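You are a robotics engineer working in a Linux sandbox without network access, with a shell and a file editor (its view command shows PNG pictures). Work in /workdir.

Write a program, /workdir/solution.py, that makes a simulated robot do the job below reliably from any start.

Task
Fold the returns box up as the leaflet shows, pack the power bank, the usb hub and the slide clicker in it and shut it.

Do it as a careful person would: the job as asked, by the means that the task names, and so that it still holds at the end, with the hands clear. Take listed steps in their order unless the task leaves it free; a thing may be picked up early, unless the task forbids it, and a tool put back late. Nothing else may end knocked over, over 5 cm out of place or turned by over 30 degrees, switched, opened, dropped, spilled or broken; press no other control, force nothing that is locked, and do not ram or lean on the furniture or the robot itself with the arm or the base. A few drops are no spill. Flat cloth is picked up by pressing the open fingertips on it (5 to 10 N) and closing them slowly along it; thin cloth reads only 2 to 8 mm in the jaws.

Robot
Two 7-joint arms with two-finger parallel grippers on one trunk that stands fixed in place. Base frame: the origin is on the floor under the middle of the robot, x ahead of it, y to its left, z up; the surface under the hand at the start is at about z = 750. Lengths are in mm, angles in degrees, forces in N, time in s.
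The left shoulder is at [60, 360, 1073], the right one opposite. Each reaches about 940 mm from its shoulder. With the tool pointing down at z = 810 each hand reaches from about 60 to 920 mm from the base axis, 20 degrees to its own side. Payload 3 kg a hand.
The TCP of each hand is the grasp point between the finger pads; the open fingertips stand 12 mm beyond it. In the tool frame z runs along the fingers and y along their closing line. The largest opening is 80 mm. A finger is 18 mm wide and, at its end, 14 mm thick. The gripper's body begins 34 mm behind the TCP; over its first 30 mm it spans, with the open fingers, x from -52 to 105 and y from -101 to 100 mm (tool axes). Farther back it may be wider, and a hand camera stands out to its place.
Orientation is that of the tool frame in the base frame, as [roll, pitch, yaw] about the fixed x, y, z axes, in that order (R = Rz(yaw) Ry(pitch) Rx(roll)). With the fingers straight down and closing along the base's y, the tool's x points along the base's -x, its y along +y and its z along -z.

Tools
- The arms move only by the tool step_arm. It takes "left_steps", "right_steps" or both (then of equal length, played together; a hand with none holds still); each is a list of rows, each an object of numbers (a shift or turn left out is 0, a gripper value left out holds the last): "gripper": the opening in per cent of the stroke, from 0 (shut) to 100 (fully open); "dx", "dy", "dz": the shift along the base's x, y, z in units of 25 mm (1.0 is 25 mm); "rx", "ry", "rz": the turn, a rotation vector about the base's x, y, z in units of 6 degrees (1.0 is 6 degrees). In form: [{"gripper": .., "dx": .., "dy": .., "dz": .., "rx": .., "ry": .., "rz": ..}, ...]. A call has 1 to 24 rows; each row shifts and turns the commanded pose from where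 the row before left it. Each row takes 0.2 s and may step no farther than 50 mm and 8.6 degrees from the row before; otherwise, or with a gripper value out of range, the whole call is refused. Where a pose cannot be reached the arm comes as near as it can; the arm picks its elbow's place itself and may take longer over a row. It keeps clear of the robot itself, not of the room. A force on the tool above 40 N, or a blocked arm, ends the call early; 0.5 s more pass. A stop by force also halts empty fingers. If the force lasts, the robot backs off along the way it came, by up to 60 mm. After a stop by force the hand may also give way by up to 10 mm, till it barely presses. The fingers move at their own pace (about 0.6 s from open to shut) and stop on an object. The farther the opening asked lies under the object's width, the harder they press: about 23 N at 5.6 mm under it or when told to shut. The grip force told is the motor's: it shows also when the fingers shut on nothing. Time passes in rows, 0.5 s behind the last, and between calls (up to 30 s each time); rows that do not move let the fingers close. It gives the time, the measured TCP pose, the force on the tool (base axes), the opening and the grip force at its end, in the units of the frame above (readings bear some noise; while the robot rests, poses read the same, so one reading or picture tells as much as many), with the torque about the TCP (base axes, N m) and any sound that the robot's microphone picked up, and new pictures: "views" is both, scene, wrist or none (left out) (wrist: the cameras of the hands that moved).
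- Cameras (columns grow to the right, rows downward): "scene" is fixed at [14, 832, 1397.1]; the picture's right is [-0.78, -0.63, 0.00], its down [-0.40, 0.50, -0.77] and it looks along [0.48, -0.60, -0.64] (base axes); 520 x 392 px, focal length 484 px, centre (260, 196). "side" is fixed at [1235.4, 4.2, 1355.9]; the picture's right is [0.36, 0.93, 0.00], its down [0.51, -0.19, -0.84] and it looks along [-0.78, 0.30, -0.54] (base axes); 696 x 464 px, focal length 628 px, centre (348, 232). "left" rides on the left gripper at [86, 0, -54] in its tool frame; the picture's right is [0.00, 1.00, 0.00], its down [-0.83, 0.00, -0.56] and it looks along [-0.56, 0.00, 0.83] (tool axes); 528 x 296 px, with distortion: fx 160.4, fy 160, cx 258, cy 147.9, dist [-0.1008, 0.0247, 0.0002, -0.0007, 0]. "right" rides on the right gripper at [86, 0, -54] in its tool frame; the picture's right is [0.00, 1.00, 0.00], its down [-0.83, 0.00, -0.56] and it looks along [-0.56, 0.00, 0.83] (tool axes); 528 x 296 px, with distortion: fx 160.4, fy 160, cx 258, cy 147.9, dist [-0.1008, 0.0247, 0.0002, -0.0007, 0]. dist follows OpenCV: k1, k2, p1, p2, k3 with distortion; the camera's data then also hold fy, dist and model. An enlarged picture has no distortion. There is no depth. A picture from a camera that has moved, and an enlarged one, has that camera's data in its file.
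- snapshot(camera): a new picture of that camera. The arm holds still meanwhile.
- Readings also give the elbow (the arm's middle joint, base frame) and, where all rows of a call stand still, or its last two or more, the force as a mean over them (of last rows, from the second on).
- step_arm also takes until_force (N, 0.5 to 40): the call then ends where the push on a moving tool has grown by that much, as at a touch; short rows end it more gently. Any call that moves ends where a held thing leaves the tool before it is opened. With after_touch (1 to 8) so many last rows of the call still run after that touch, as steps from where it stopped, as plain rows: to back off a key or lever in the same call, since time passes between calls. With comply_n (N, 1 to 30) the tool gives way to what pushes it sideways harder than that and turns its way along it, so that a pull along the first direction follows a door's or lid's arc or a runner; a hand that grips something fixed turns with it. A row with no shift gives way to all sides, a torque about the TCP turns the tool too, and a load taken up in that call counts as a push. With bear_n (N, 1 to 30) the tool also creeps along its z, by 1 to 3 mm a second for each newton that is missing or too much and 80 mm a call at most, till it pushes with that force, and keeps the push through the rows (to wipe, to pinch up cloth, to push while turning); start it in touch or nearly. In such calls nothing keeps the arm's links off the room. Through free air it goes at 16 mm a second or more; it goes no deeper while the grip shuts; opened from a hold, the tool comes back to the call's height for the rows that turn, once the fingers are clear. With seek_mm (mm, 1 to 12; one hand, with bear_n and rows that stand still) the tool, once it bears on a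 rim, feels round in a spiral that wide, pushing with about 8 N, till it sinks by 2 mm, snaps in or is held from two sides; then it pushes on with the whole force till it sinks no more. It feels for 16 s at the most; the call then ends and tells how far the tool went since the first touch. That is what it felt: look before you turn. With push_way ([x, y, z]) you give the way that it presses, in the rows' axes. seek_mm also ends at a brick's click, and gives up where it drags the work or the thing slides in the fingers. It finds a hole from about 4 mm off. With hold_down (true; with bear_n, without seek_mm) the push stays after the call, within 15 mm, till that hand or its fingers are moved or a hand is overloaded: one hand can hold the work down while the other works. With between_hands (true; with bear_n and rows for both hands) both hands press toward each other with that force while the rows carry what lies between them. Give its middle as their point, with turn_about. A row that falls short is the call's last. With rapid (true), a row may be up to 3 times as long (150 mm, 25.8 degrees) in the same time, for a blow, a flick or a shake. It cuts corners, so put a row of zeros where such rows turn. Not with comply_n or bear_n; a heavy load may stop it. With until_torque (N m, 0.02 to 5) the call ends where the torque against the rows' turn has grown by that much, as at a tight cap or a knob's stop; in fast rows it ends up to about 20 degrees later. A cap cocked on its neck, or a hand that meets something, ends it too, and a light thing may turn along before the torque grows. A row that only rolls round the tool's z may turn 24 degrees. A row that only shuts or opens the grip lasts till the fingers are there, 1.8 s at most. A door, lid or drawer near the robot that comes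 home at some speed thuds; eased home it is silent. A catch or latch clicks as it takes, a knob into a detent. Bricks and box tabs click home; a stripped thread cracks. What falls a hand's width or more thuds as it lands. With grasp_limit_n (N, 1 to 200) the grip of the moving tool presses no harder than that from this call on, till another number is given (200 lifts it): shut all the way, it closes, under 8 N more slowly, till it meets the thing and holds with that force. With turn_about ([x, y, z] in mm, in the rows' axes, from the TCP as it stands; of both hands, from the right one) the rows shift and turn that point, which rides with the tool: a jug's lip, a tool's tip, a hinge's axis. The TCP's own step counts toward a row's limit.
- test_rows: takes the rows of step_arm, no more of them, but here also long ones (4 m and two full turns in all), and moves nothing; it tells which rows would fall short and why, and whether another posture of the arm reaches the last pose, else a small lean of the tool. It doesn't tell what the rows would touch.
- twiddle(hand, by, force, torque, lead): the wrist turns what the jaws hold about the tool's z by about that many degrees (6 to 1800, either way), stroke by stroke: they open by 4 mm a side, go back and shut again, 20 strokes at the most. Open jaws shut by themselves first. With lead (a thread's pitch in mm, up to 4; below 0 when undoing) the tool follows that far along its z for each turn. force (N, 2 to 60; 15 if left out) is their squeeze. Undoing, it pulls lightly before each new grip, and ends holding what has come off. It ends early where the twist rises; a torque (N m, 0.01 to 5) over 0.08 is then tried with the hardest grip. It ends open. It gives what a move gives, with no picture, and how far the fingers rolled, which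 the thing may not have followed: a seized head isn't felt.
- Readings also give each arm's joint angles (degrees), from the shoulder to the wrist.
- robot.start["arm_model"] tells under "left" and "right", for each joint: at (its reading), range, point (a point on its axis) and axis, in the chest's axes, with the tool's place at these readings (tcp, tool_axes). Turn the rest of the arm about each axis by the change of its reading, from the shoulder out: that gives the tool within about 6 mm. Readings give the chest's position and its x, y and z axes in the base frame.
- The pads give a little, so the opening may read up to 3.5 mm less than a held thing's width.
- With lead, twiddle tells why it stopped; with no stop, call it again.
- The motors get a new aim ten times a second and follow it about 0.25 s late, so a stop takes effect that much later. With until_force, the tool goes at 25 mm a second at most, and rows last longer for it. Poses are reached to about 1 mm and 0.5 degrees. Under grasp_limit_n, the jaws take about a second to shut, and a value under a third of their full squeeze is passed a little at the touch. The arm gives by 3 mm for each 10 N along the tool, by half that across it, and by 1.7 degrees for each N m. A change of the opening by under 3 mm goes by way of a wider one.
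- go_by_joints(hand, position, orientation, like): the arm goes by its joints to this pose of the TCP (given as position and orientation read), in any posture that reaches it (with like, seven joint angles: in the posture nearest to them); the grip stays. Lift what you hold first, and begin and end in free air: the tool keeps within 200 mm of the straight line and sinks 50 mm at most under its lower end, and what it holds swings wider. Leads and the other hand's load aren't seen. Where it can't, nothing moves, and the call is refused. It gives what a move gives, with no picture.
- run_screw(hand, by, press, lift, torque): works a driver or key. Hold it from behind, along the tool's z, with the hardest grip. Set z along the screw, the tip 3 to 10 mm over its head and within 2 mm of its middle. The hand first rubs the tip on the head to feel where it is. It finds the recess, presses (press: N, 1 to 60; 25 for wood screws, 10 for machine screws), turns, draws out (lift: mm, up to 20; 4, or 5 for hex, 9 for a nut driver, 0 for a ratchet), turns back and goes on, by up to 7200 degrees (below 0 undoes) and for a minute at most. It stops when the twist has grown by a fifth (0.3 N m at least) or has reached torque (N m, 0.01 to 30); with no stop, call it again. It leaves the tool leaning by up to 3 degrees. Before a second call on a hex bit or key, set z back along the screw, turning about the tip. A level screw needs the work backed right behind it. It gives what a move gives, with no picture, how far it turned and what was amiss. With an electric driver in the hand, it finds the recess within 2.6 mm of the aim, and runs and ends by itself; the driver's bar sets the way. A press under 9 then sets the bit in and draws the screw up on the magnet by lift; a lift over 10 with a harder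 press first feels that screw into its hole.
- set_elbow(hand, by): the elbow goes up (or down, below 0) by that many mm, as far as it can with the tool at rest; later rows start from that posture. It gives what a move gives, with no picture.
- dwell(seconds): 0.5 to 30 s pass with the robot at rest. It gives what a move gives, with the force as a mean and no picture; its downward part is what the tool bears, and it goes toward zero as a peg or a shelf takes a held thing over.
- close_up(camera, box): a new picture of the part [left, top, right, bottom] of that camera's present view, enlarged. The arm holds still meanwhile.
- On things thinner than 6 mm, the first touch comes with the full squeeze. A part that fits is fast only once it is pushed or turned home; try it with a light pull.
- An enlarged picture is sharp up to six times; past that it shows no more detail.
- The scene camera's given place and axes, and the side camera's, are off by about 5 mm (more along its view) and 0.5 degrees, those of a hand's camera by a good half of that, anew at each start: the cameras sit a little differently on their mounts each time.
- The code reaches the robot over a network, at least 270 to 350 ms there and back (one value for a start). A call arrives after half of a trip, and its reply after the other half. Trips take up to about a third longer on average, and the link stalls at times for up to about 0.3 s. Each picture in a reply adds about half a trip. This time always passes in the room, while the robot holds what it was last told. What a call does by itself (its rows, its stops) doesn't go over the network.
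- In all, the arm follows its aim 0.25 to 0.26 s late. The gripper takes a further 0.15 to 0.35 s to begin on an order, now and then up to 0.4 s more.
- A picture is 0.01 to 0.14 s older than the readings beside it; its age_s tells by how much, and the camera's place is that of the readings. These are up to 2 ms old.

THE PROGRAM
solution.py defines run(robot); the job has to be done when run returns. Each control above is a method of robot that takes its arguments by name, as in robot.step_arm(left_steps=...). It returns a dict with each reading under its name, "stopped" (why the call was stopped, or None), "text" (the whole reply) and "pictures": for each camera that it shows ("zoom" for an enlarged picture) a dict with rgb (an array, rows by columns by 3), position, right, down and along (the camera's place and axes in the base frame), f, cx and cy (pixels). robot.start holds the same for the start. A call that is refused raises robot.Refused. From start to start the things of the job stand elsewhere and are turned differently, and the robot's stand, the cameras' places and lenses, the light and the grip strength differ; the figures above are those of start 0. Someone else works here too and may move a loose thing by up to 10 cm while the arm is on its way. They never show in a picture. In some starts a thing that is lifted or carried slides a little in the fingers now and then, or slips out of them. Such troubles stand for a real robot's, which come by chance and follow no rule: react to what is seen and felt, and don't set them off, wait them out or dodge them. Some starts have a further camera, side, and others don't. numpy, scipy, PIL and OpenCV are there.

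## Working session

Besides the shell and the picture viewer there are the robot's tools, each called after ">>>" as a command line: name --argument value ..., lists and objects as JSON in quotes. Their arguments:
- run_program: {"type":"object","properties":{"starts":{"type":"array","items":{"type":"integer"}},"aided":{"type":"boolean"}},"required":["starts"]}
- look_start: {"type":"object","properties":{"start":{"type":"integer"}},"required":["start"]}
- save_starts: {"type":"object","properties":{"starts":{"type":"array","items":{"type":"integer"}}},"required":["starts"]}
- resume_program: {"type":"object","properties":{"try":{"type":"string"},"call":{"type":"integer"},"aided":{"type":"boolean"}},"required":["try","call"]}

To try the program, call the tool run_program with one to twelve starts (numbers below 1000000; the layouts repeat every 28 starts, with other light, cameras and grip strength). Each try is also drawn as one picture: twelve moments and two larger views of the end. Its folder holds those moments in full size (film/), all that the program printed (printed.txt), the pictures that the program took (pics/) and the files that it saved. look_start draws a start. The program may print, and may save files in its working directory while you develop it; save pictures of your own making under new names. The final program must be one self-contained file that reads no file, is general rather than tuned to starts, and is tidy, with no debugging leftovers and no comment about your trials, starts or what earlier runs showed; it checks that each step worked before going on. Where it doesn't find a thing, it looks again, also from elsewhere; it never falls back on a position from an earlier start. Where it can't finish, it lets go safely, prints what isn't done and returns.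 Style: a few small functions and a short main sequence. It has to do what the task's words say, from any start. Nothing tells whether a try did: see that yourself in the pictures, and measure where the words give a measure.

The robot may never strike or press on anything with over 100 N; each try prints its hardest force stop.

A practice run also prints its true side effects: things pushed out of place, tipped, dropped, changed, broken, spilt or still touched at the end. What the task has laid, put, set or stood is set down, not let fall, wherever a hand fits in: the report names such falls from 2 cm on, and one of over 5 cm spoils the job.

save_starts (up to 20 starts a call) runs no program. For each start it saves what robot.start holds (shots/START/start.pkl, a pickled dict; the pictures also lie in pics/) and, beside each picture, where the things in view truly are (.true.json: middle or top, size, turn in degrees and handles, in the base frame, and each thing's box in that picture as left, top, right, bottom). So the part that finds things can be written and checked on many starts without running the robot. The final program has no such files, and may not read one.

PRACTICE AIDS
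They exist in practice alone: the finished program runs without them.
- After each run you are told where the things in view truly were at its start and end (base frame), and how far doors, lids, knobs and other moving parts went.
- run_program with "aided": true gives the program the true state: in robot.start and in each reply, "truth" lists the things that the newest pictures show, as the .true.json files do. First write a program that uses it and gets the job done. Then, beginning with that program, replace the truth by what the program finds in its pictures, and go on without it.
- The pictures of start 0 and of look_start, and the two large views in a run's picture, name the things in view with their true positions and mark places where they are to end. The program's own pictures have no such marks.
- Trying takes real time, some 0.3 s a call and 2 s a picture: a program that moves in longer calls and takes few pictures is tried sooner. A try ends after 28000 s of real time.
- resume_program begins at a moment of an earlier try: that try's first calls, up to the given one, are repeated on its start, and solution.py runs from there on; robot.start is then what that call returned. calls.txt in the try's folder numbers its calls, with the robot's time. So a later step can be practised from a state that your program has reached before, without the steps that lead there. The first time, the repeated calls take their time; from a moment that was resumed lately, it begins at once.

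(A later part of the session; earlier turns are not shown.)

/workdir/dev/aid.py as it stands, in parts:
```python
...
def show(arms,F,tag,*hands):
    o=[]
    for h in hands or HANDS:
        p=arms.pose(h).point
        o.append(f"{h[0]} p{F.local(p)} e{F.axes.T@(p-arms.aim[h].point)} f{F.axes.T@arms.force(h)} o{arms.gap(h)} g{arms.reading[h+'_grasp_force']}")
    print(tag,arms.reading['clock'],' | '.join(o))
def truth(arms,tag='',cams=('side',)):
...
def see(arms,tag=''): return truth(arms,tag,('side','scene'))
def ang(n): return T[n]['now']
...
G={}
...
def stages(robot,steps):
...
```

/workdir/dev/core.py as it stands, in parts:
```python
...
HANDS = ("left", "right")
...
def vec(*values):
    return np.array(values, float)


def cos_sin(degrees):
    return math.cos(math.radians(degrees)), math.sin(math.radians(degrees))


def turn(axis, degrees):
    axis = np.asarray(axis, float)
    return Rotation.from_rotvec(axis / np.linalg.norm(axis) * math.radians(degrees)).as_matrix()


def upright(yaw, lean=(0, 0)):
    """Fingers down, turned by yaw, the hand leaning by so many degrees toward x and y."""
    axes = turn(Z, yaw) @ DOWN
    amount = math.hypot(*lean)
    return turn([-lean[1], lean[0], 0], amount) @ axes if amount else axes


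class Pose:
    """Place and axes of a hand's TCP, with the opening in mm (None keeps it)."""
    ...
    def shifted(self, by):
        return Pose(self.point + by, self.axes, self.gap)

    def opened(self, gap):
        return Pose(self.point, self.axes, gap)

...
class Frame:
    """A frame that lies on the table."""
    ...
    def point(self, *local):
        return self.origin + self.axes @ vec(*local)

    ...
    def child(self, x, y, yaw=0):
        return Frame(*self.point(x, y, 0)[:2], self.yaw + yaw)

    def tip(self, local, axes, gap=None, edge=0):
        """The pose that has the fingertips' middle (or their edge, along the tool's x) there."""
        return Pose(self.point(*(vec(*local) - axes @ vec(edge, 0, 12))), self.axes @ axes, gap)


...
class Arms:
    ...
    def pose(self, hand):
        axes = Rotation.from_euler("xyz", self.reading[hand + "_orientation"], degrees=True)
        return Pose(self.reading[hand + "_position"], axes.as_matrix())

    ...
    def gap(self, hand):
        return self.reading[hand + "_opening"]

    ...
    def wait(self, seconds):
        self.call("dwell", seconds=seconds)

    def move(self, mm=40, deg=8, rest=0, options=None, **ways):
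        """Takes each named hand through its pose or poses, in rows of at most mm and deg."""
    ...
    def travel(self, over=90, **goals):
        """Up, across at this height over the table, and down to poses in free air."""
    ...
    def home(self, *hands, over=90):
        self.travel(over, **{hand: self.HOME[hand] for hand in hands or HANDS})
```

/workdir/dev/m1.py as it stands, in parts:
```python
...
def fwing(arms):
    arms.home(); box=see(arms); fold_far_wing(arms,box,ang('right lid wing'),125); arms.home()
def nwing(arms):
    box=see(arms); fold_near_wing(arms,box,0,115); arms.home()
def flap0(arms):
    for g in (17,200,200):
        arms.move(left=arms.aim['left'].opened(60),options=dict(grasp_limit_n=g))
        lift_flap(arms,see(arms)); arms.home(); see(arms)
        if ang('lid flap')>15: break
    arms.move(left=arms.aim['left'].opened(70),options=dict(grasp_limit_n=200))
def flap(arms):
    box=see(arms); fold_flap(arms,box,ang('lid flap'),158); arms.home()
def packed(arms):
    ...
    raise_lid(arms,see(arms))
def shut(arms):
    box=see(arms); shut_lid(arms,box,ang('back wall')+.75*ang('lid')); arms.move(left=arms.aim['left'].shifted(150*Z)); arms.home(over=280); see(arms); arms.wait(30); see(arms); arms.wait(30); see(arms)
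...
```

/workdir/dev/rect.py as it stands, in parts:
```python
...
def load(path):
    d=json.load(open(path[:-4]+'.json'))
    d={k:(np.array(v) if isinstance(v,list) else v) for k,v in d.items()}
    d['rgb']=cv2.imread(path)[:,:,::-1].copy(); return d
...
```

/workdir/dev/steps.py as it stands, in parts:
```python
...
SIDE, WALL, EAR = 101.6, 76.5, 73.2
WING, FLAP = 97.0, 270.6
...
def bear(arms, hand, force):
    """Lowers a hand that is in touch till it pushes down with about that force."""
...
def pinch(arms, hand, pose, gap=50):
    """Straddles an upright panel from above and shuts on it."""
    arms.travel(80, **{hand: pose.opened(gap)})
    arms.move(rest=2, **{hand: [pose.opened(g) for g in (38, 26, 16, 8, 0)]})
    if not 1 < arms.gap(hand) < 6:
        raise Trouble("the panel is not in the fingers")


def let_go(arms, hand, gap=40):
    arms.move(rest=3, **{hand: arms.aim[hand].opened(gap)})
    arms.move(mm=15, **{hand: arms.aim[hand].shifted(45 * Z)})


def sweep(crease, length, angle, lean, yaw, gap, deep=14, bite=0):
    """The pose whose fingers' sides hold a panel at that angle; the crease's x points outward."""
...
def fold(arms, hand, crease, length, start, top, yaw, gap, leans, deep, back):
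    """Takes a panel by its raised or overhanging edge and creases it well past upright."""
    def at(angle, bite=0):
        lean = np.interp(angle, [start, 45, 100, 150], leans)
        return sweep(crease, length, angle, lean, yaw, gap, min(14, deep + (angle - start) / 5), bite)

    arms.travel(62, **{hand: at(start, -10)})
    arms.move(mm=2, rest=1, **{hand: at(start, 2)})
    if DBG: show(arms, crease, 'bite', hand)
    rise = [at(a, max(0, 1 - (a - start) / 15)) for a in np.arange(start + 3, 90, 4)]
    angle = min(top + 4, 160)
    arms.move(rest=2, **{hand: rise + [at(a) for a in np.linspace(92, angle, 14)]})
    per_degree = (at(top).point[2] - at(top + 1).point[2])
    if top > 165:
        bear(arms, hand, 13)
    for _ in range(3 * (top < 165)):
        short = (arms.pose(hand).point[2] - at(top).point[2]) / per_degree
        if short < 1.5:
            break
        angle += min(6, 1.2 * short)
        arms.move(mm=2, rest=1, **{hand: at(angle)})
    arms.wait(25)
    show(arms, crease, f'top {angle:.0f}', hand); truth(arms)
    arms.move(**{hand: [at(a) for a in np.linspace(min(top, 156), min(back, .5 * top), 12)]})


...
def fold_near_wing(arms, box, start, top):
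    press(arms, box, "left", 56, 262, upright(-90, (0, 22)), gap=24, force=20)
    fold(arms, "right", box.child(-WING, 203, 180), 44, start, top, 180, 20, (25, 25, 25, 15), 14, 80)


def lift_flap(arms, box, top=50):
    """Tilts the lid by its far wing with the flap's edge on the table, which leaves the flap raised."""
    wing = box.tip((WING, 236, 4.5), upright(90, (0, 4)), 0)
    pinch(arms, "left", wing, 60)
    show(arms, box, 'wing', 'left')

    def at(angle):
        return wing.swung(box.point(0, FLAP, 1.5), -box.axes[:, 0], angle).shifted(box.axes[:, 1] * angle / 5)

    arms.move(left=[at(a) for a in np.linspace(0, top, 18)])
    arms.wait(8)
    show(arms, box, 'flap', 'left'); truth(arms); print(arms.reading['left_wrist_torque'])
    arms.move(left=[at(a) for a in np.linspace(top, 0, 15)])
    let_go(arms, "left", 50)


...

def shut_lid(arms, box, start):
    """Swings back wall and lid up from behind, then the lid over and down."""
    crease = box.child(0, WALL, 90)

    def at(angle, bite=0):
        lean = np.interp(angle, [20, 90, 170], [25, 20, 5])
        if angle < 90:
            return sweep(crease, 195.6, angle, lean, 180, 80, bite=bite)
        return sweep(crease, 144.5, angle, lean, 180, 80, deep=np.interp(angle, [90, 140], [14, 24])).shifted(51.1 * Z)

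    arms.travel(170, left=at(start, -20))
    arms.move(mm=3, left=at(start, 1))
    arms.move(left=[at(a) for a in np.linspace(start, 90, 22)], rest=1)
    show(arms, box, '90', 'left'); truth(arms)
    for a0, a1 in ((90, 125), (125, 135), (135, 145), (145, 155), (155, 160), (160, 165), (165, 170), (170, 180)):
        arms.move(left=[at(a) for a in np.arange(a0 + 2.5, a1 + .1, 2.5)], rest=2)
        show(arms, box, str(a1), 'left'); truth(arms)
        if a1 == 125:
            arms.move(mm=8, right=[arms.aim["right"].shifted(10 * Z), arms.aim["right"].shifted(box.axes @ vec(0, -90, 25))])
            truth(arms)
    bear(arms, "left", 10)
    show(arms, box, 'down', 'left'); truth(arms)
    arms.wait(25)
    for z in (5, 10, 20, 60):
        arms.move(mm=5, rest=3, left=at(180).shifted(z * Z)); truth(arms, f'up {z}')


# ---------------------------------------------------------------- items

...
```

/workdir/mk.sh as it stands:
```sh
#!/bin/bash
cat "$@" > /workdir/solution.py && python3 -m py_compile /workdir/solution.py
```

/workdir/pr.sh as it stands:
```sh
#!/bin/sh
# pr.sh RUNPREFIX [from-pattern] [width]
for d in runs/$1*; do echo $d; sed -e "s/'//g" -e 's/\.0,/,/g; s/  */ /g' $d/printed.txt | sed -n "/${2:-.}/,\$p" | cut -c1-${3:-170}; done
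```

View /workdir/v/jam.png

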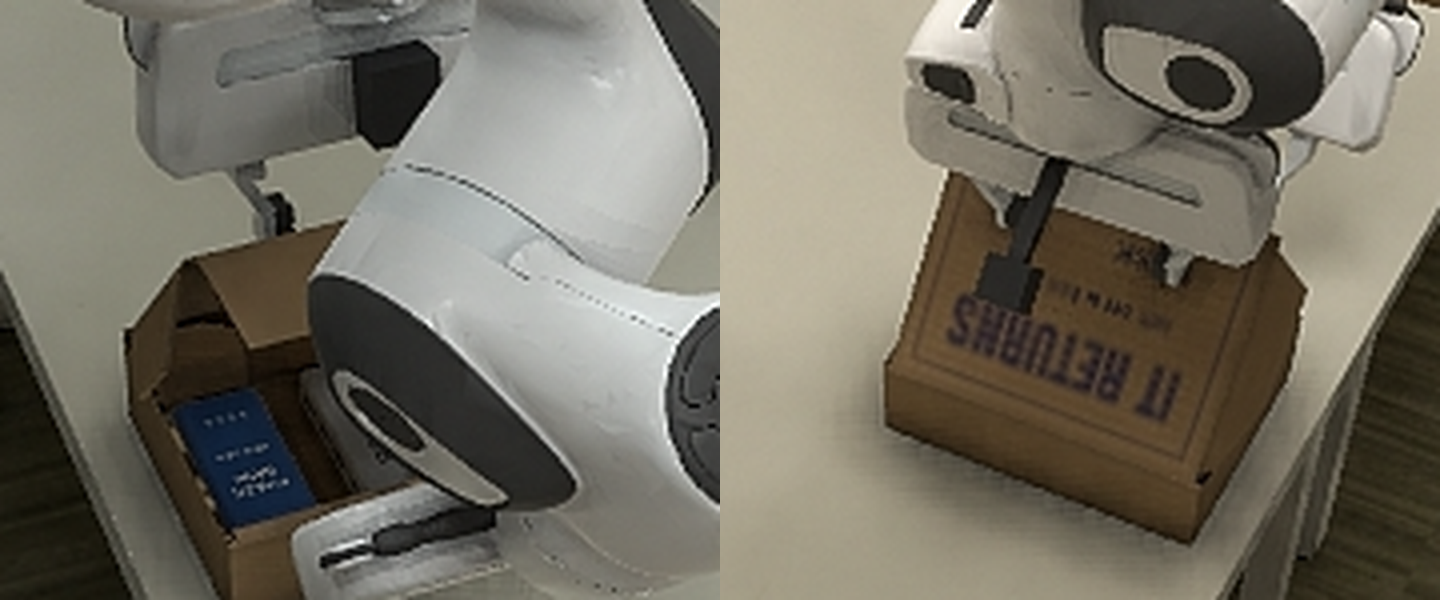

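```bash
cd /workdir
python3 - <<'E'
import numpy as np
np.set_printoptions(precision=2,suppress=True)
def cs(a): return np.array([np.cos(np.radians(a)),np.sin(np.radians(a))])
def cr(a,b): return a[0]*b[1]-a[1]*b[0]
W=1.8
for name,path in dict(a=[(48,14),(60,20),(70,25),(80,30),(88,35),(90,45),(90,60),(90,70)],b=[(48,14),(52,30),(56,40),(62,45),(70,46),(78,48),(84,52),(88,60),(90,70)],c=[(48,14),(55,25),(62,32),(70,38),(78,42),(85,46),(88,55),(90,70)]).items():
  print(name)
  for b,l in path:
    B=np.array([76.5,1.5]); H=B+51.1*cs(b); P=H+114*cs(b+l)+24*cs(b+l+90)
    Mb=160*np.clip((b-48)/42,0,1); Ml=160*np.clip((l-14)/12,0,1)
    A=np.array([[-(P-B)[1],(P-B)[0]],[-(P-H)[1],(P-H)[0]]]); F=np.linalg.solve(A,[Mb,Ml])
    N=W-F[1]; xn=(W*0 - cr(P-np.array([0,0]),F))/N
    print(b,l,P,'F',F,'mu',round(abs(F[0])/N,2),'cop',round(xn))
E
```

```text
a
48 14 [143.02 151.4 ] F [-0. -0.] mu 0.0 cop 0
60 20 [ 98.21 162.19] F [-0.61 -2.4 ] mu 0.14 cop 33
70 25 [ 60.13 160.99] F [-0.12 -3.93] mu 0.02 cop 38
80 30 [ 23.83 150.74] F [ 0.23 -2.97] mu 0.05 cop 22
88 35 [ -3.93 135.11] F [ 0.08 -2.02] mu 0.02 cop 1
90 45 [-21.08 116.24] F [ 0.   -1.64] mu 0.0 cop -10
90 60 [-34.23  88.82] F [ 0.   -1.44] mu 0.0 cop -15
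90 70 [-38.83  69.04] F [ 0.   -1.39] mu 0.0 cop -17
b
48 14 [143.02 151.4 ] F [-0. -0.] mu 0.0 cop 0
52 30 [100.06 158.  ] F [-0.98 -5.85] mu 0.13 cop 56
56 40 [ 69.29 154.73] F [ 0.01 -4.51] mu 0.0 cop 50
62 45 [ 44.21 148.62] F [ 0.43 -3.63] mu 0.08 cop 41
70 46 [ 22.43 141.46] F [ 0.53 -2.91] mu 0.11 cop 30
78 48 [  0.7 129.6] F [ 0.44 -2.25] mu 0.11 cop 14
84 52 [-16.84 114.25] F [ 0.26 -1.79] mu 0.07 cop 0
88 60 [-31.11  92.63] F [ 0.1 -1.5] mu 0.03 cop -11
90 70 [-38.83  69.04] F [ 0.   -1.39] mu 0.0 cop -17
c
48 14 [143.02 151.4 ] F [-0. -0.] mu 0.0 cop 0
55 25 [101.97 159.79] F [-1.07 -5.63] mu 0.14 cop 54
62 32 [ 68.6  158.67] F [-0.11 -4.65] mu 0.02 cop 47
70 38 [ 35.92 150.52] F [ 0.36 -3.38] mu 0.07 cop 34
78 42 [  9.34 138.21] F [ 0.39 -2.49] mu 0.09 cop 18
85 46 [-11.95 122.7 ] F [ 0.21 -1.88] mu 0.06 cop 1
88 55 [-27.2  102.01] F [ 0.09 -1.56] mu 0.03 cop -10
90 70 [-38.83  69.04] F [ 0.   -1.39] mu 0.0 cop -17
```

```bash
cd /workdir && python3 - <<'E'
s=open('dev/steps.py').read()
s=s.replace('''    if not 1 < arms.gap(hand) < 6:''','''    if not 1 < arms.gap(hand) < 15:''')
a=s.index('def shut_lid('); b=s.index('# ---------------------------------------------------------------- items')
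s=s[:a]+'''def crease_lid(arms, box, start):
    """Swings back wall and lid up from behind and a little past upright, and lets them spring back."""
    crease = box.child(0, WALL, 90)

    def at(angle, bite=0):
        if angle < 90:
            return sweep(crease, 195.6, angle, 22, 180, 80, bite=bite)
        return sweep(crease, 144.5, angle, 22, 180, 80).shifted(51.1 * Z)

    arms.travel(170, left=at(start, -20))
    arms.move(mm=3, left=at(start, 1))
    arms.move(left=[at(a) for a in np.r_[np.linspace(start, 89, 20), np.linspace(92, 120, 8)]])
    arms.wait(20)
    show(arms, box, 'creased', 'left'); truth(arms)
    arms.move(left=[at(a) for a in np.r_[np.linspace(116, 92, 6), np.linspace(86, 50, 9)]] + [at(50, -20)])
    arms.move(mm=10, right=arms.aim["right"].shifted(30 * Z))


def turn_box(arms, box, goal):
    """Takes the tray by its front wall and slides it round to the goal."""
    def at(share):
        place = Frame(*(box.origin + share * (goal.origin - box.origin))[:2], box.yaw + share * (goal.yaw - box.yaw))
        return place.tip((0, -73, 34), upright(180), 0)

    pinch(arms, "right", at(0), 40)
    arms.move(right=[at(share).shifted(Z) for share in np.linspace(0, 1, 23)] + [at(1)])
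    let_go(arms, "right", 36)


def shut_lid(arms, box, wall, lid, wings):
    """Pushes both wings in and carries the lid down between the fingertips."""
    def at(wall, lid, wings, clear=0):
        poses = {}
        along, inward = vec(*cos_sin(wall + lid)), vec(*cos_sin(wall + lid + 90))
        for hand, side, wing in zip(HANDS, (-1, 1), wings):
            cos, sin = cos_sin(wing)
            place = vec(WALL, 1.5) + 51.1 * vec(*cos_sin(wall)) + 116 * along + (23 * sin - 1.5 * cos) * inward
            axes = turn(Z, 15 * side) @ upright(90, (45 * side, 0))
            corners = np.array([[x, y, 12] for x in (-9, 9) for y in (-14, 14)]) @ axes.T
            corner = corners[np.argmin(side * corners[:, 0])]
            touch = vec(side * (WING + 23 * cos + 1.5 * sin + clear), *place)
            poses[hand] = Pose(box.point(*(touch - corner)), box.axes @ axes, 0)
        return poses

    def through(steps, **how):
        arms.move(**how, **{hand: [step[hand] for step in steps] for hand in HANDS})

    arms.travel(230, **at(wall, lid, wings, 30))
    through([at(wall, lid, wings, 2)], mm=7)
    through([at(wall, lid, [w + share * (97 - w) for w in wings]) for share in np.linspace(0, 1, 10)], rest=2)
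    show(arms, box, 'clap'); see(arms)
    way = np.array([(wall, lid), (wall + 14, lid + 4), (76, 27), (85, 34), (88, 45), (87, 62), (85, 78)])
    for a, b in zip(way, way[1:]):
        through([at(*(a + share * (b - a)), (97, 97)) for share in np.linspace(0, 1, 7)[1:]], rest=1)
        show(arms, box, str(b)); see(arms)
    through([at(85, 78, (97, 97), 30)], mm=4)
    see(arms, 'free')


def press_lid(arms, box):
    arms.travel(120, right=box.tip((0, -52, 100), upright(90), 80))
    for z in (80, 70, 60, 54):
        arms.move(mm=2, rest=2, right=box.tip((0, -52, z), upright(90)))
        show(arms, box, 'press', 'right'); truth(arms)
    bear(arms, "right", 10)
    arms.wait(20)
    show(arms, box, 'press', 'right'); truth(arms)
    arms.move(mm=4, right=arms.aim["right"].shifted(40 * Z))


'''+s[b:]
open('dev/steps.py','w').write(s)
s=open('dev/m1.py').read()
s=s.replace("ang('right lid wing'),125)","ang('right lid wing'),102)").replace("fold_near_wing(arms,box,0,115)","fold_near_wing(arms,box,0,104)").replace("ang('lid flap'),158)","ang('lid flap'),164)")
s=s.replace("for g in (17,200,200):","for g in (200,200,200):")
a=s.index('def shut(arms)')
s=s[:a]+'''def creased(arms):
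    box=see(arms); crease_lid(arms,box,ang('back wall')+.75*ang('lid')); arms.home(over=210)
def turned(arms):
    turn_box(arms,see(arms),Frame(max(G['edge']+110,420),0,-90)); arms.home('right',over=150)
def shut(arms):
    box=see(arms); shut_lid(arms,box,ang('back wall'),ang('lid'),(ang('left lid wing'),ang('right lid wing'))); arms.home(over=130)
def pressed(arms):
    press_lid(arms,see(arms)); arms.home('right',over=130); see(arms); arms.wait(30); see(arms); arms.wait(30); see(arms)
def run(robot):
    stages(robot,[parked,slid,paged,sides,ears,raised,rolled,seated,fwing,nwing,flap0,flap,packed,lifted,creased,turned,shut,pressed])
'''
open('dev/m1.py','w').write(s)
s=open('dev/steps.py').read()
s=s.replace('''    pinch(arms, "left", wing, 60)''','''    pinch(arms, "left", wing, 72)''')
s=s.replace("[pose.opened(g) for g in (38, 26, 16, 8, 0)]","[pose.opened(g) for g in (50, 38, 26, 16, 8, 0) if g < gap]")
s=s.replace("angle = min(top + 4, 160)","angle = min(top + 4, 164)")
s=s.replace("np.linspace(92, angle, 14)","np.linspace(92, angle, int(angle - 80) // 5)")
open('dev/steps.py','w').write(s)
E
./mk.sh dev/core.py dev/steps.py dev/aid.py dev/m1.py
```

```text
(no output)
```

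>>> resume_program --try "047_start11" --call 193 --aided true

```text
start 11: the program ran to its end; ended at 1180 s after 231 calls; force stops 0; side effects: none; picture: runs/054_start11/film.png
truly, at the start (base frame, mm): returns box middle [575.0, 242.0, 751.0], turned 15.0 degrees; power bank middle [444.0, -135.0, 760.0], turned 85.0 degrees; returns box inside top [575.0, 244.0, 753.0], turned 15.0 degrees; usb hub middle [739.0, -1.0, 759.0], turned -53.0 degrees; slide clicker middle [638.0, -137.0, 760.0], turned 76.0 degrees; returns box left side middle [453.0, 209.0, 751.0], turned to 0.0 degrees (shut 90.0, open 0.0); returns box left back ear middle [426.0, 307.0, 751.0], turned to 0.0 degrees (shut 90.0, open 0.0); returns box back wall middle [548.0, 341.0, 751.0], turned to -0.0 degrees (shut 90.0, open 0.0); returns box left front ear middle [480.0, 110.0, 751.0], turned to -0.0 degrees (shut 90.0, open 0.0); returns box front wall middle [602.0, 144.0, 751.0], turned to -0.0 degrees (shut 90.0, open 0.0); returns box left lid wing middle [409.0, 407.0, 751.0], turned to 0.0 degrees (shut 90.0, open 0.0); returns box wall top middle [610.0, 116.0, 751.0], turned to -0.0 degrees (shut 90.0, open 0.0); returns box lid middle [522.0, 434.0, 751.0], turned to 0.0 degrees (shut 90.0, open 0.0); returns box inner wall middle [617.0, 88.0, 751.0], turned to -0.0 degrees (shut 90.0, open 0.0); returns box right side middle [698.0, 276.0, 751.0], turned to 0.0 degrees (shut 90.0, open 0.0); returns box right back ear middle [671.0, 374.0, 751.0], turned to 0.0 degrees (shut 90.0, open 0.0)
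truly, at the end (base frame, mm): returns box middle [478.0, -1.0, 751.0], turned -90.0 degrees; returns box inside top [480.0, -1.0, 753.0], turned -90.0 degrees; returns box right side middle [478.0, -102.0, 777.0], turned to 89.6 degrees (shut 90.0, open 0.0); returns box right lid wing middle [481.0, -98.0, 779.0], turned to 87.9 degrees (shut 90.0, open 0.0); returns box right back ear middle [551.0, -74.0, 777.0], turned to 89.7 degrees (shut 90.0, open 0.0); returns box wall top middle [405.0, -1.0, 803.0], turned to 85.5 degrees (shut 90.0, open 0.0); returns box lid middle [483.0, -1.0, 799.0], turned to 93.0 degrees (shut 90.0, open 0.0); returns box inner wall middle [408.0, -1.0, 778.0], turned to 93.6 degrees (shut 90.0, open 0.0); returns box front wall middle [401.0, -1.0, 777.0], turned to 89.5 degrees (shut 90.0, open 0.0); returns box left side middle [478.0, 101.0, 777.0], turned to 89.9 degrees (shut 90.0, open 0.0); returns box left lid wing middle [481.0, 97.0, 779.0], turned to 88.0 degrees (shut 90.0, open 0.0)
truly, parts that move: returns box left side turns from 90 (shut) to 0 (open) degrees: 0 at the start, 0 to 90.3 on the way, 89.9 at the end; returns box left back ear turns from 90 (shut) to 0 (open) degrees: 0 at the start, 0 to 90.7 on the way, 90 at the end; returns box back wall turns from 90 (shut) to 0 (open) degrees: -0 at the start, -2 to 90.5 on the way, 90.2 at the end; returns box left front ear turns from 90 (shut) to 0 (open) degrees: -0 at the start, -0 to 89.6 on the way, 89.6 at the end; returns box front wall turns from 90 (shut) to 0 (open) degrees: -0 at the start, -0 to 90.2 on the way, 89.5 at the end; returns box left lid wing turns from 90 (shut) to 0 (open) degrees: 0 at the start, 0 to 99.7 on the way, 88 at the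 end; returns box wall top turns from 90 (shut) to 0 (open) degrees: -0 at the start, -0 to 86.9 on the way, 85.5 at the end; returns box lid turns from 90 (shut) to 0 (open) degrees: 0 at the start, -3.9 to 93 on the way, 93 at the end
0.1 0.1 0.3] o79.9 g0.0
    bwall=90 lid=29 [502, 35, 751] 1.0 0
CK creased 352 [[127, -36], [-22, -14]]
    bwall=46 lid=13 [502, 35, 751] 1.0 0
CK turned 363 [[127, -36], [-46, -32]]
    wall top=86 [477, 0, 751] -90.0 0
clap 1030.9 l p[-117.3  150.8  146.1] e[-1.5 -0.6 -0.3] f[-3.4 -0.2  0.7] o0.0 g23.1 | r p[118.8 153.  146.1] e[ 3.   1.6 -0.3] f[ 3.5  0.8 -0.1] o0.0 g19.7
    Nwing=87 Fwing=91 [477, -1, 751] -90.0 0
[58.8 16.9] 1034.2 l p[-116.9  105.4  161.4] e[-1.1  0.  -0.5] f[-3.9  0.6 -1.6] o0.0 g22.7 | r p[116.4 107.6 162. ] e[0.6 2.2 0.1] f[ 3.3 -0.3  0.8] o0.0 g20.5
    bwall=60 Nwing=90 lid=15 Fwing=95 [475, 0, 751] -90.0 0
[76. 27.] 1037.6 l p[-117.    36.6  158.5] e[-1.2  0.2  1. ] f[-3.  -0.7  0.9] o0.0 g22.4 | r p[117.3  39.2 158.1] e[1.5 2.8 0.6] f[3.4 0.3 2.4] o0.0 g20.6
    bwall=78 lid=23 Fwing=92 [475, 0, 751] -90.0 0
[85. 34.] 1040.9 l p[-117.4    1.2  142.6] e[-1.6  0.5  1.3] f[-3.3  0.1  1.6] o0.0 g23.1 | r p[116.7   3.3 141.6] e[0.9 2.6 0.3] f[3.8 0.1 1.5] o0.0 g20.2
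    bwall=87 Nwing=89 lid=30 [475, 0, 751] -90.0 0
[88. 45.] 1044.2 l p[-116.8  -21.6  120.8] e[-1.  -0.   0.5] f[-2.5  0.7  0.2] o0.0 g22.1 | r p[116.8 -19.6 120.2] e[ 1.   2.  -0.1] f[ 3.7 -1.   0.9] o0.0 g20.6
    Nwing=91 lid=41 [475, 0, 751] -90.0 0
[87. 62.] 1047.6 l p[-116.9  -36.3   91.2] e[-1.1 -0.3  0.1] f[-3.  -0.3  0. ] o0.0 g22.7 | r p[117.9 -33.9  91.1] e[ 2.1  2.1 -0. ] f[ 2.8 -1.   0.7] o0.0 g19.7
    lid=58 Fwing=91 [476, -1, 751] -90.0 0
[85. 78.] 1051.0 l p[-116.1  -41.    63. ] e[-0.3 -0.4  0.1] f[-2.9 -1.7  1.9] o0.0 g22.6 | r p[117.6 -38.8  62.8] e[ 1.8  1.8 -0.1] f[ 2.5  0.7 -0.3] o0.0 g20.7
    bwall=90 lid=72 Fwing=93 [477, -1, 751] -90.0 0
   free Nwing=88 Fwing=87 [477, -1, 751] -90.0 0
CK shut 395 [[126, -37], [-38, -25]]
     [477, -1, 751] -90.0 0
press 1071.1 r p[  1.2 -52.8  90.8] e[ 1.2 -0.8 -1.2] f[0.3 0.9 1.3] o79.8 g0.1
    lid=80 [478, -1, 751] -90.0 0
press 1073.9 r p[  1.3 -52.7  80.3] e[ 1.3 -0.7 -1.7] f[0.8 0.2 0.7] o79.8 g0.1
    lid=84 [478, -1, 751] -90.0 0
press 1076.7 r p[  1.1 -52.8  70.4] e[ 1.1 -0.8 -1.6] f[-0.6  0.   0.5] o79.8 g0.0
    lid=88 [478, -1, 751] -90.0 0
press 1079.1 r p[  0.9 -52.9  64.3] e[ 0.9 -0.9 -1.7] f[-0.2 -0.2  1.8] o79.8 g0.0
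    lid=90 [478, -1, 751] -90.0 0
press 1105.4 r p[  0.6 -53.   59.4] e[ 0.6 -1.   1.9] f[ 0.8 -1.5  9.4] o79.7 g0.1
    lid=93 [478, -1, 751] -90.0 0
     [478, -1, 751] -90.0 0
     [478, -1, 751] -90.0 0
     [478, -1, 751] -90.0 0
CK pressed 424 [[126, -37], [-38, -26]]
```

```bash
cd /workdir; cp dev/steps.py dev/steps_054.py; ./pr.sh 054 "CK seated" 150 | head -42; ls runs/054_start11/film | tail -3
```

```text
runs/054_start11
CK seated 203 [[46, -56], [-5, 4]]
 [494, 34, 752] 0.0 0
press 595.2 r p[-32.3 200.4 17.2] e[1.3 0.4 9.7] f[-1.1 -4.3 18.4] o80.0 g0.1
bite 603.6 l p[50.5 0.5 13.9] e[0.1 0.5 0.2] f[2.3 1.1 0.6] o29.8 g0.1
top 112 637.6 l p[ 3.2 0.7 40.3] e[1.1 0.7 1.4] f[2.5 0. 2. ] o29.8 g0.0
 Fwing=107 [494, 36, 752] 0.0 0
CK fwing 224 [[120, -44], [-21, -13]]
 Fwing=63 [494, 36, 752] 0.0 0
press 658.8 l p[ 55.9 259.4 17.3] e[-0.1 1.2 6.1] f[-3.7 0.2 20. ] o23.8 g0.1
bite 667.5 r p[50. 1.1 -7.9] e[ 0.7 1.1 -2.3] f[ 0.8 0.2 -0.1] o19.8 g0.2
top 108 700.9 r p[ 8.3 0. 37. ] e[ 3.1 0. -0.9] f[3.5 0. 0.2] o19.8 g0.0
 Nwing=100 [497, 36, 752] 0.0 0
CK nwing 241 [[121, -43], [-18, -11]]
 Nwing=58 [497, 36, 751] 1.0 0
wing 724.6 l p[ 97.2 237. 16. ] e[ 0.2 0.2 -0.5] f[-0.2 0.5 -0.1] o2.9 g19.2
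flap 737.9 l p[ 98.3 271.2 38.2] e[1.3 0.9 1.2] f[-0.4 0.1 2.5] o2.9 g19.2
 bwall=-2 lid=-4 flap=40 Fwing=90 [500, 118, 936] 2.0 39
[0.25, 0.18, 0.04]
 bwall=0 lid=-0 flap=21 Fwing=63 [498, 36, 751] 1.0 0
CK flap0 259 [[45, 28], [-18, -11]]
 [498, 36, 751] 1.0 0
press 769.9 r p[ 1. 166. 16.3] e[ 1. -1.2 8.6] f[-3.9 -6.1 17.8] o80.0 g0.1
bite 776.1 l p[49.9 1.4 17.2] e[2.1 1.4 0.2] f[7.5 1.3 1.4] o69.8 g0.1
top 169 812.1 l p[-14.6 1.2 18.9] e[0.4 1.2 2.3] f[ 4. -0.7 7.1] o69.8 g0.1
 flap=171 [499, 36, 752] 1.0 0
CK flap 278 [[126, -36], [-19, -12]]
 flap=103 [499, 36, 752] 1.0 0
set 840.0 r p[-1.2 0.1 22.3] e[-1.2 0.1 0.8] f[-0.2 0. -0.1] o43.6 g29.3
 [498, 35, 752] 1.0 0
set 861.6 r p[ 0.9 -1.7 23.3] e[ 0.9 -1.7 1.8] f[ 0.2 -0.1 1.7] o33.2 g29.4
nudged 864.2 r p[ 1.2 15.8 23.2] e[ 1.2 -1.2 1.7] f[ 1.1 -0.5 1. ] o33.2 g28.8
 [498, 35, 751] 1.0 0
set 885.5 r p[-0.3 -0.5 21.1] e[-0.3 -0.5 -0.4] f[-1. 0.1 -0.9] o35.5 g29.2
 [500, 35, 751] 1.0 0
[(array([-67. , 1.2, 0. ]), 91.0), (array([-5.9, 4.1, 0. ]), 91.0), (array([53. , 2.1, 0. ]), 91.0)]
CK packed 320 [[126, -36], [-30, -19]]
 [500, 35, 751] 1.0 0
press 908.2 r p[ 0.5 -74.2 69.3] e[0.5 0.6 7.1] f[-4.6 1.4 15.1] o80.2 g0.1
lid 932.4 l p[ 98.4 136.2 152.6] e[ 1.4 -0.3 1.6] f[ 1.2 2.6 -1.5] o2.8 g28.6 | r p[ 1.3 -75.4 68.9] e[ 1.3 -0.6 6.7] f[-0.5 -1.9 15.9] o80.2 g0.0
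 bwall=54 lid=4 Fwing=90 [502, 35, 753] 1.0 1
CK lifted 337 [[127, 22], [-12, 89]]
09_1052s.png
10_1114s.png
11_1180s.png
```

View /workdir/runs/054_start11/film.png

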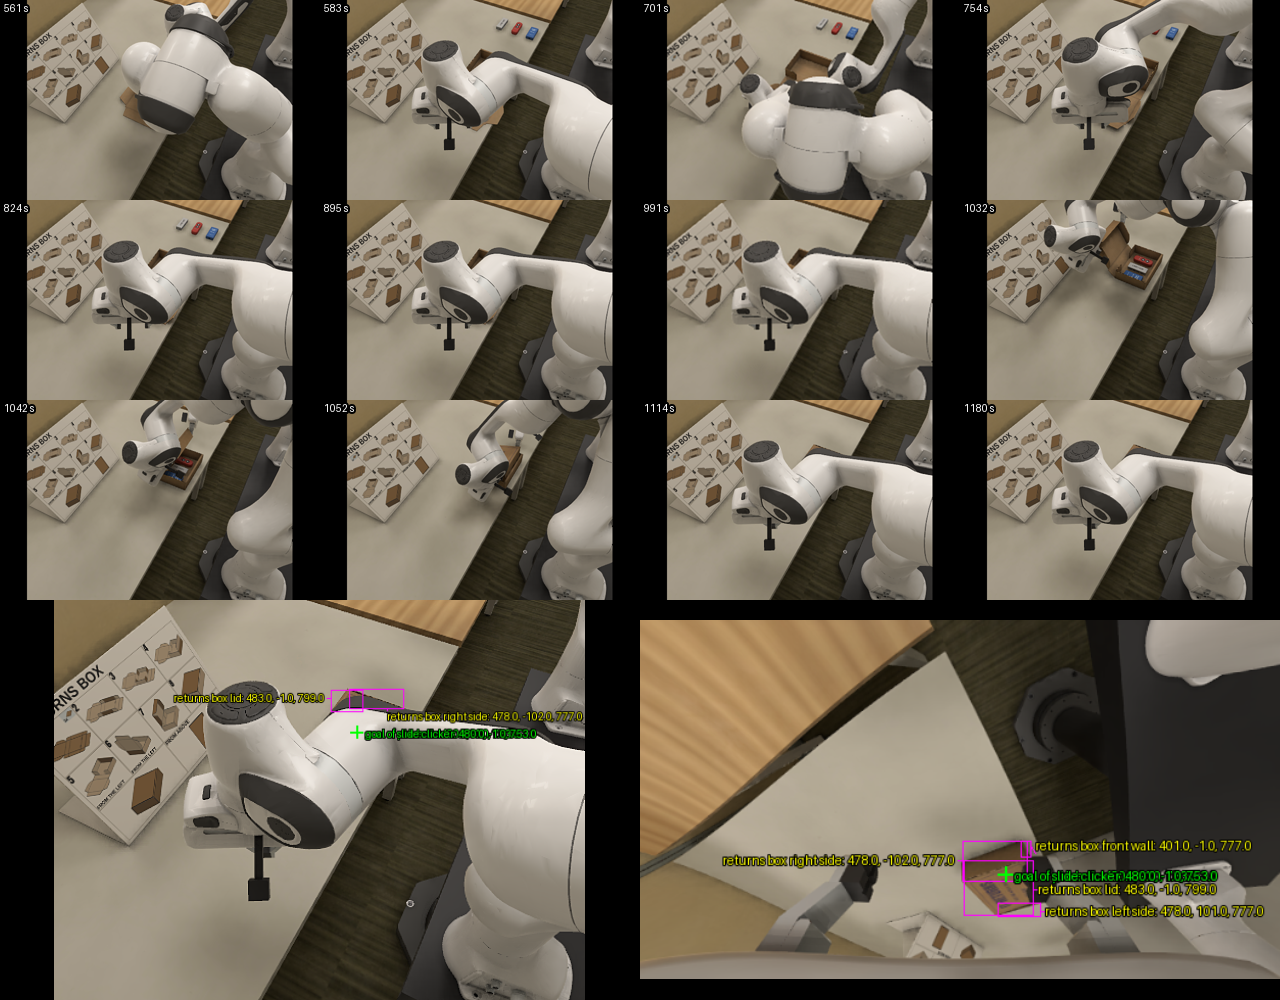

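```bash
cd /workdir && python3 - <<'E'
import json,glob,pickle,numpy as np
from collections import Counter
names=Counter()
for s in range(28):
    T={}
    for f in glob.glob(f'shots/{s}/pics/*.true.json'):
        for t in json.load(open(f))['things']: T[t['name']]=t
    names.update(k for k in T if not k.startswith('returns box '))
    st=pickle.load(open(f'shots/{s}/start.pkl','rb'))
    b=T.get('returns box'); lf=T.get('leaflet')
    it=' '.join(f"{n[0]}{[int(v) for v in T[n]['centre'][:2]]}" if n in T else '-' for n in('power bank','usb hub','slide clicker'))
    print(s,b['size'],[int(v) for v in b['centre']],int(b['yaw']),it,'LF',lf and ([int(v) for v in lf['centre'][:2]],int(lf['yaw'])),'L',[int(v) for v in st['left_position']],'R',[int(v) for v in st['right_position']],'side' in st['pictures'],sep=' ')
print(names, lf and lf['size'])
E
ls runs/*/pics/*zoom*.png | head -3; python3 -c "
from PIL import Image;import glob,json
for f in sorted(glob.glob('/workdir/runs/*/pics/*zoom*.png'))[:6]: print(Image.open(f).size, json.load(open(f[:-4]+'.json')))"
```

```text
0 [203.0, 153.0, 3.0] [491, 329, 751] -21 p[508, 2] u[661, 117] s[629, 3] LF None L [400, 417, 1018] R [685, -14, 989] True
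1 [203.0, 153.0, 3.0] [649, 244, 751] -2 p[448, -81] u[582, -121] s[714, -30] LF None L [506, 227, 1010] R [653, -193, 1080] True
2 [203.0, 153.0, 3.0] [494, 263, 751] 41 p[470, 12] u[455, -183] s[661, -34] LF None L [453, 299, 992] R [642, -160, 1032] True
3 [203.0, 153.0, 3.0] [518, 137, 751] -8 p[324, -186] u[484, -183] s[394, -232] LF ([844, 226], -109) L [552, 218, 1064] R [542, -277, 986] True
4 [203.0, 153.0, 3.0] [618, 61, 751] 24 p[510, -283] u[641, -220] s[742, -223] LF None L [525, 123, 1018] R [446, -275, 1041] True
5 [203.0, 153.0, 3.0] [496, 156, 751] -24 p[696, -86] u[595, -101] s[754, -217] LF ([849, 226], -106) L [596, 247, 1050] R [544, -280, 1006] True
6 [203.0, 153.0, 3.0] [576, 181, 751] -21 p[845, -191] u[501, -98] s[694, -152] LF None L [512, 262, 1010] R [606, -343, 1003] True
7 [203.0, 153.0, 3.0] [705, 333, 751] -4 p[700, 49] u[683, -108] s[798, -98] LF None L [518, 428, 1030] R [416, -581, 1005] True
8 [203.0, 153.0, 3.0] [704, 194, 751] -1 p[481, -118] u[605, -81] s[799, -72] LF None L [580, 343, 1020] R [632, -202, 1050] True
9 [203.0, 153.0, 3.0] [448, 176, 751] 24 p[367, -133] u[468, -219] s[584, -98] LF None L [525, 241, 1088] R [528, -212, 1047] True
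10 [203.0, 153.0, 3.0] [512, 229, 751] -41 p[400, -45] u[518, -87] s[661, -34] LF None L [609, 327, 1024] R [542, -186, 1045] True
11 [203.0, 153.0, 3.0] [575, 242, 751] 15 p[444, -135] u[739, -1] s[638, -137] LF None L [469, 242, 1037] R [667, -189, 1065] True
12 [203.0, 153.0, 3.0] [679, 92, 751] -25 p[453, -178] u[559, -164] s[711, -215] LF None L [542, 147, 986] R [521, -253, 1034] True
13 [203.0, 153.0, 3.0] [676, 99, 751] -15 p[585, -346] u[566, -217] s[706, -378] LF None L [512, 131, 999] R [613, -334, 1019] True
14 [203.0, 153.0, 3.0] [505, 108, 751] 11 p[454, -147] u[564, -146] s[574, -302] LF ([941, 175], -97) L [671, 180, 1034] R [595, -326, 1064] True
15 [203.0, 153.0, 3.0] [534, 132, 751] 2 p[392, -56] u[561, -175] s[703, -123] LF ([814, 188], -95) L [587, 298, 1036] R [523, -167, 1042] True
16 [203.0, 153.0, 3.0] [601, 120, 751] 29 p[511, -138] u[658, -147] s[753, -114] LF None L [520, 245, 1038] R [478, -248, 1057] True
17 [203.0, 153.0, 3.0] [621, 165, 751] 25 p[887, -57] u[468, -227] s[618, -130] LF None L [490, 271, 1013] R [633, -248, 987] True
18 [203.0, 153.0, 3.0] [527, 183, 751] 20 p[440, -291] u[376, 1] s[622, -92] LF ([833, 213], -81) L [615, 278, 995] R [581, -311, 983] True
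19 [203.0, 153.0, 3.0] [464, 112, 751] 10 p[456, -196] u[760, -119] s[549, -81] LF ([885, 238], -87) L [618, 266, 1054] R [599, -265, 1038] True
20 [203.0, 153.0, 3.0] [553, 96, 751] -22 p[474, -156] u[615, -150] s[639, -270] LF None L [572, 152, 1057] R [467, -229, 1043] True
21 [203.0, 153.0, 3.0] [572, 77, 751] -30 p[495, -182] u[761, -2] s[568, -214] LF None L [628, 254, 989] R [501, -198, 1015] True
22 [203.0, 153.0, 3.0] [627, 332, 751] -19 p[442, -60] u[718, 89] s[592, -18] LF None L [446, 334, 1014] R [405, -62, 1080] True
23 [203.0, 153.0, 3.0] [585, 135, 751] 11 p[499, -226] u[627, -144] s[814, -117] LF None L [567, 266, 1040] R [558, -262, 1007] True
24 [203.0, 153.0, 3.0] [517, 209, 751] -1 p[454, -59] u[738, -119] s[552, -175] LF None L [569, 333, 1013] R [573, -225, 1013] True
25 [203.0, 153.0, 3.0] [696, 160, 751] -4 p[496, -156] u[600, -107] s[767, -113] LF None L [577, 209, 1034] R [587, -237, 1041] True
26 [203.0, 153.0, 3.0] [570, 178, 751] 9 p[748, -195] u[556, -276] s[556, -96] LF None L [641, 232, 1046] R [546, -184, 998] True
27 [203.0, 153.0, 3.0] [568, 173, 751] 18 p[525, -84] u[836, -21] s[683, -94] LF None L [516, 302, 1006] R [479, -227, 1011] True
Counter({'returns box': 28, 'power bank': 28, 'usb hub': 28, 'slide clicker': 28, 'leaflet': 6}) None
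runs/003_start5/pics/002_zoom.png
runs/003_start5/pics/003_zoom.png
runs/003_start5/pics/004_zoom.png
(520, 392) {'position': [175.0, 836.8, 1366.6], 'right': [-0.8567, -0.5158, 0.0], 'down': [-0.2863, 0.4756, -0.8318], 'along': [0.4291, -0.7126, -0.5551], 'f': 952.8, 'cx': 520.0, 'cy': 230.7, 'age_s': 0.028}
(520, 392) {'position': [175.0, 836.8, 1366.6], 'right': [-0.8567, -0.5158, 0.0], 'down': [-0.2863, 0.4756, -0.8318], 'along': [0.4291, -0.7126, -0.5551], 'f': 2154.9, 'cx': 1142.0, 'cy': 372.4, 'age_s': 0.017}
(520, 392) {'position': [175.0, 836.8, 1366.6], 'right': [-0.8567, -0.5158, 0.0], 'down': [-0.2863, 0.4756, -0.8318], 'along': [0.4291, -0.7126, -0.5551], 'f': 1905.7, 'cx': 650.0, 'cy': 417.0, 'age_s': 0.022}
(520, 392) {'position': [175.0, 836.8, 1366.6], 'right': [-0.8567, -0.5158, 0.0], 'down': [-0.2863, 0.4756, -0.8318], 'along': [0.4291, -0.7126, -0.5551], 'f': 1915.5, 'cx': 1000.4, 'cy': 113.2, 'age_s': 0.034}
(520, 392) {'position': [175.0, 836.8, 1366.6], 'right': [-0.8567, -0.5158, 0.0], 'down': [-0.2863, 0.4756, -0.8318], 'along': [0.4291, -0.7126, -0.5551], 'f': 1759.1, 'cx': 560.0, 'cy': 200.0, 'age_s': 0.023}
(520, 392) {'position': [175.0, 836.8, 1366.6], 'right': [-0.8567, -0.5158, 0.0], 'down': [-0.2863, 0.4756, -0.8318], 'along': [0.4291, -0.7126, -0.5551], 'f': 879.6, 'cx': 240.0, 'cy': 53.0, 'age_s': 0.042}
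```

```bash
cd /workdir && python3 - <<'E'
from PIL import Image
import glob
o=Image.new('RGB',(4*396,4*222))
for i,s in enumerate([1,2,4,5,6,9,12,13,15,17,19,20,22,24,26,27]):
    f=glob.glob(f'shots/{s}/pics/*_{"left" if i%2 else "right"}.png')[0]
    o.paste(Image.open(f).resize((396,222)),(396*(i%4),222*(i//4)))
o.save('v/w16.png')
E
```

```text
(no output)
```

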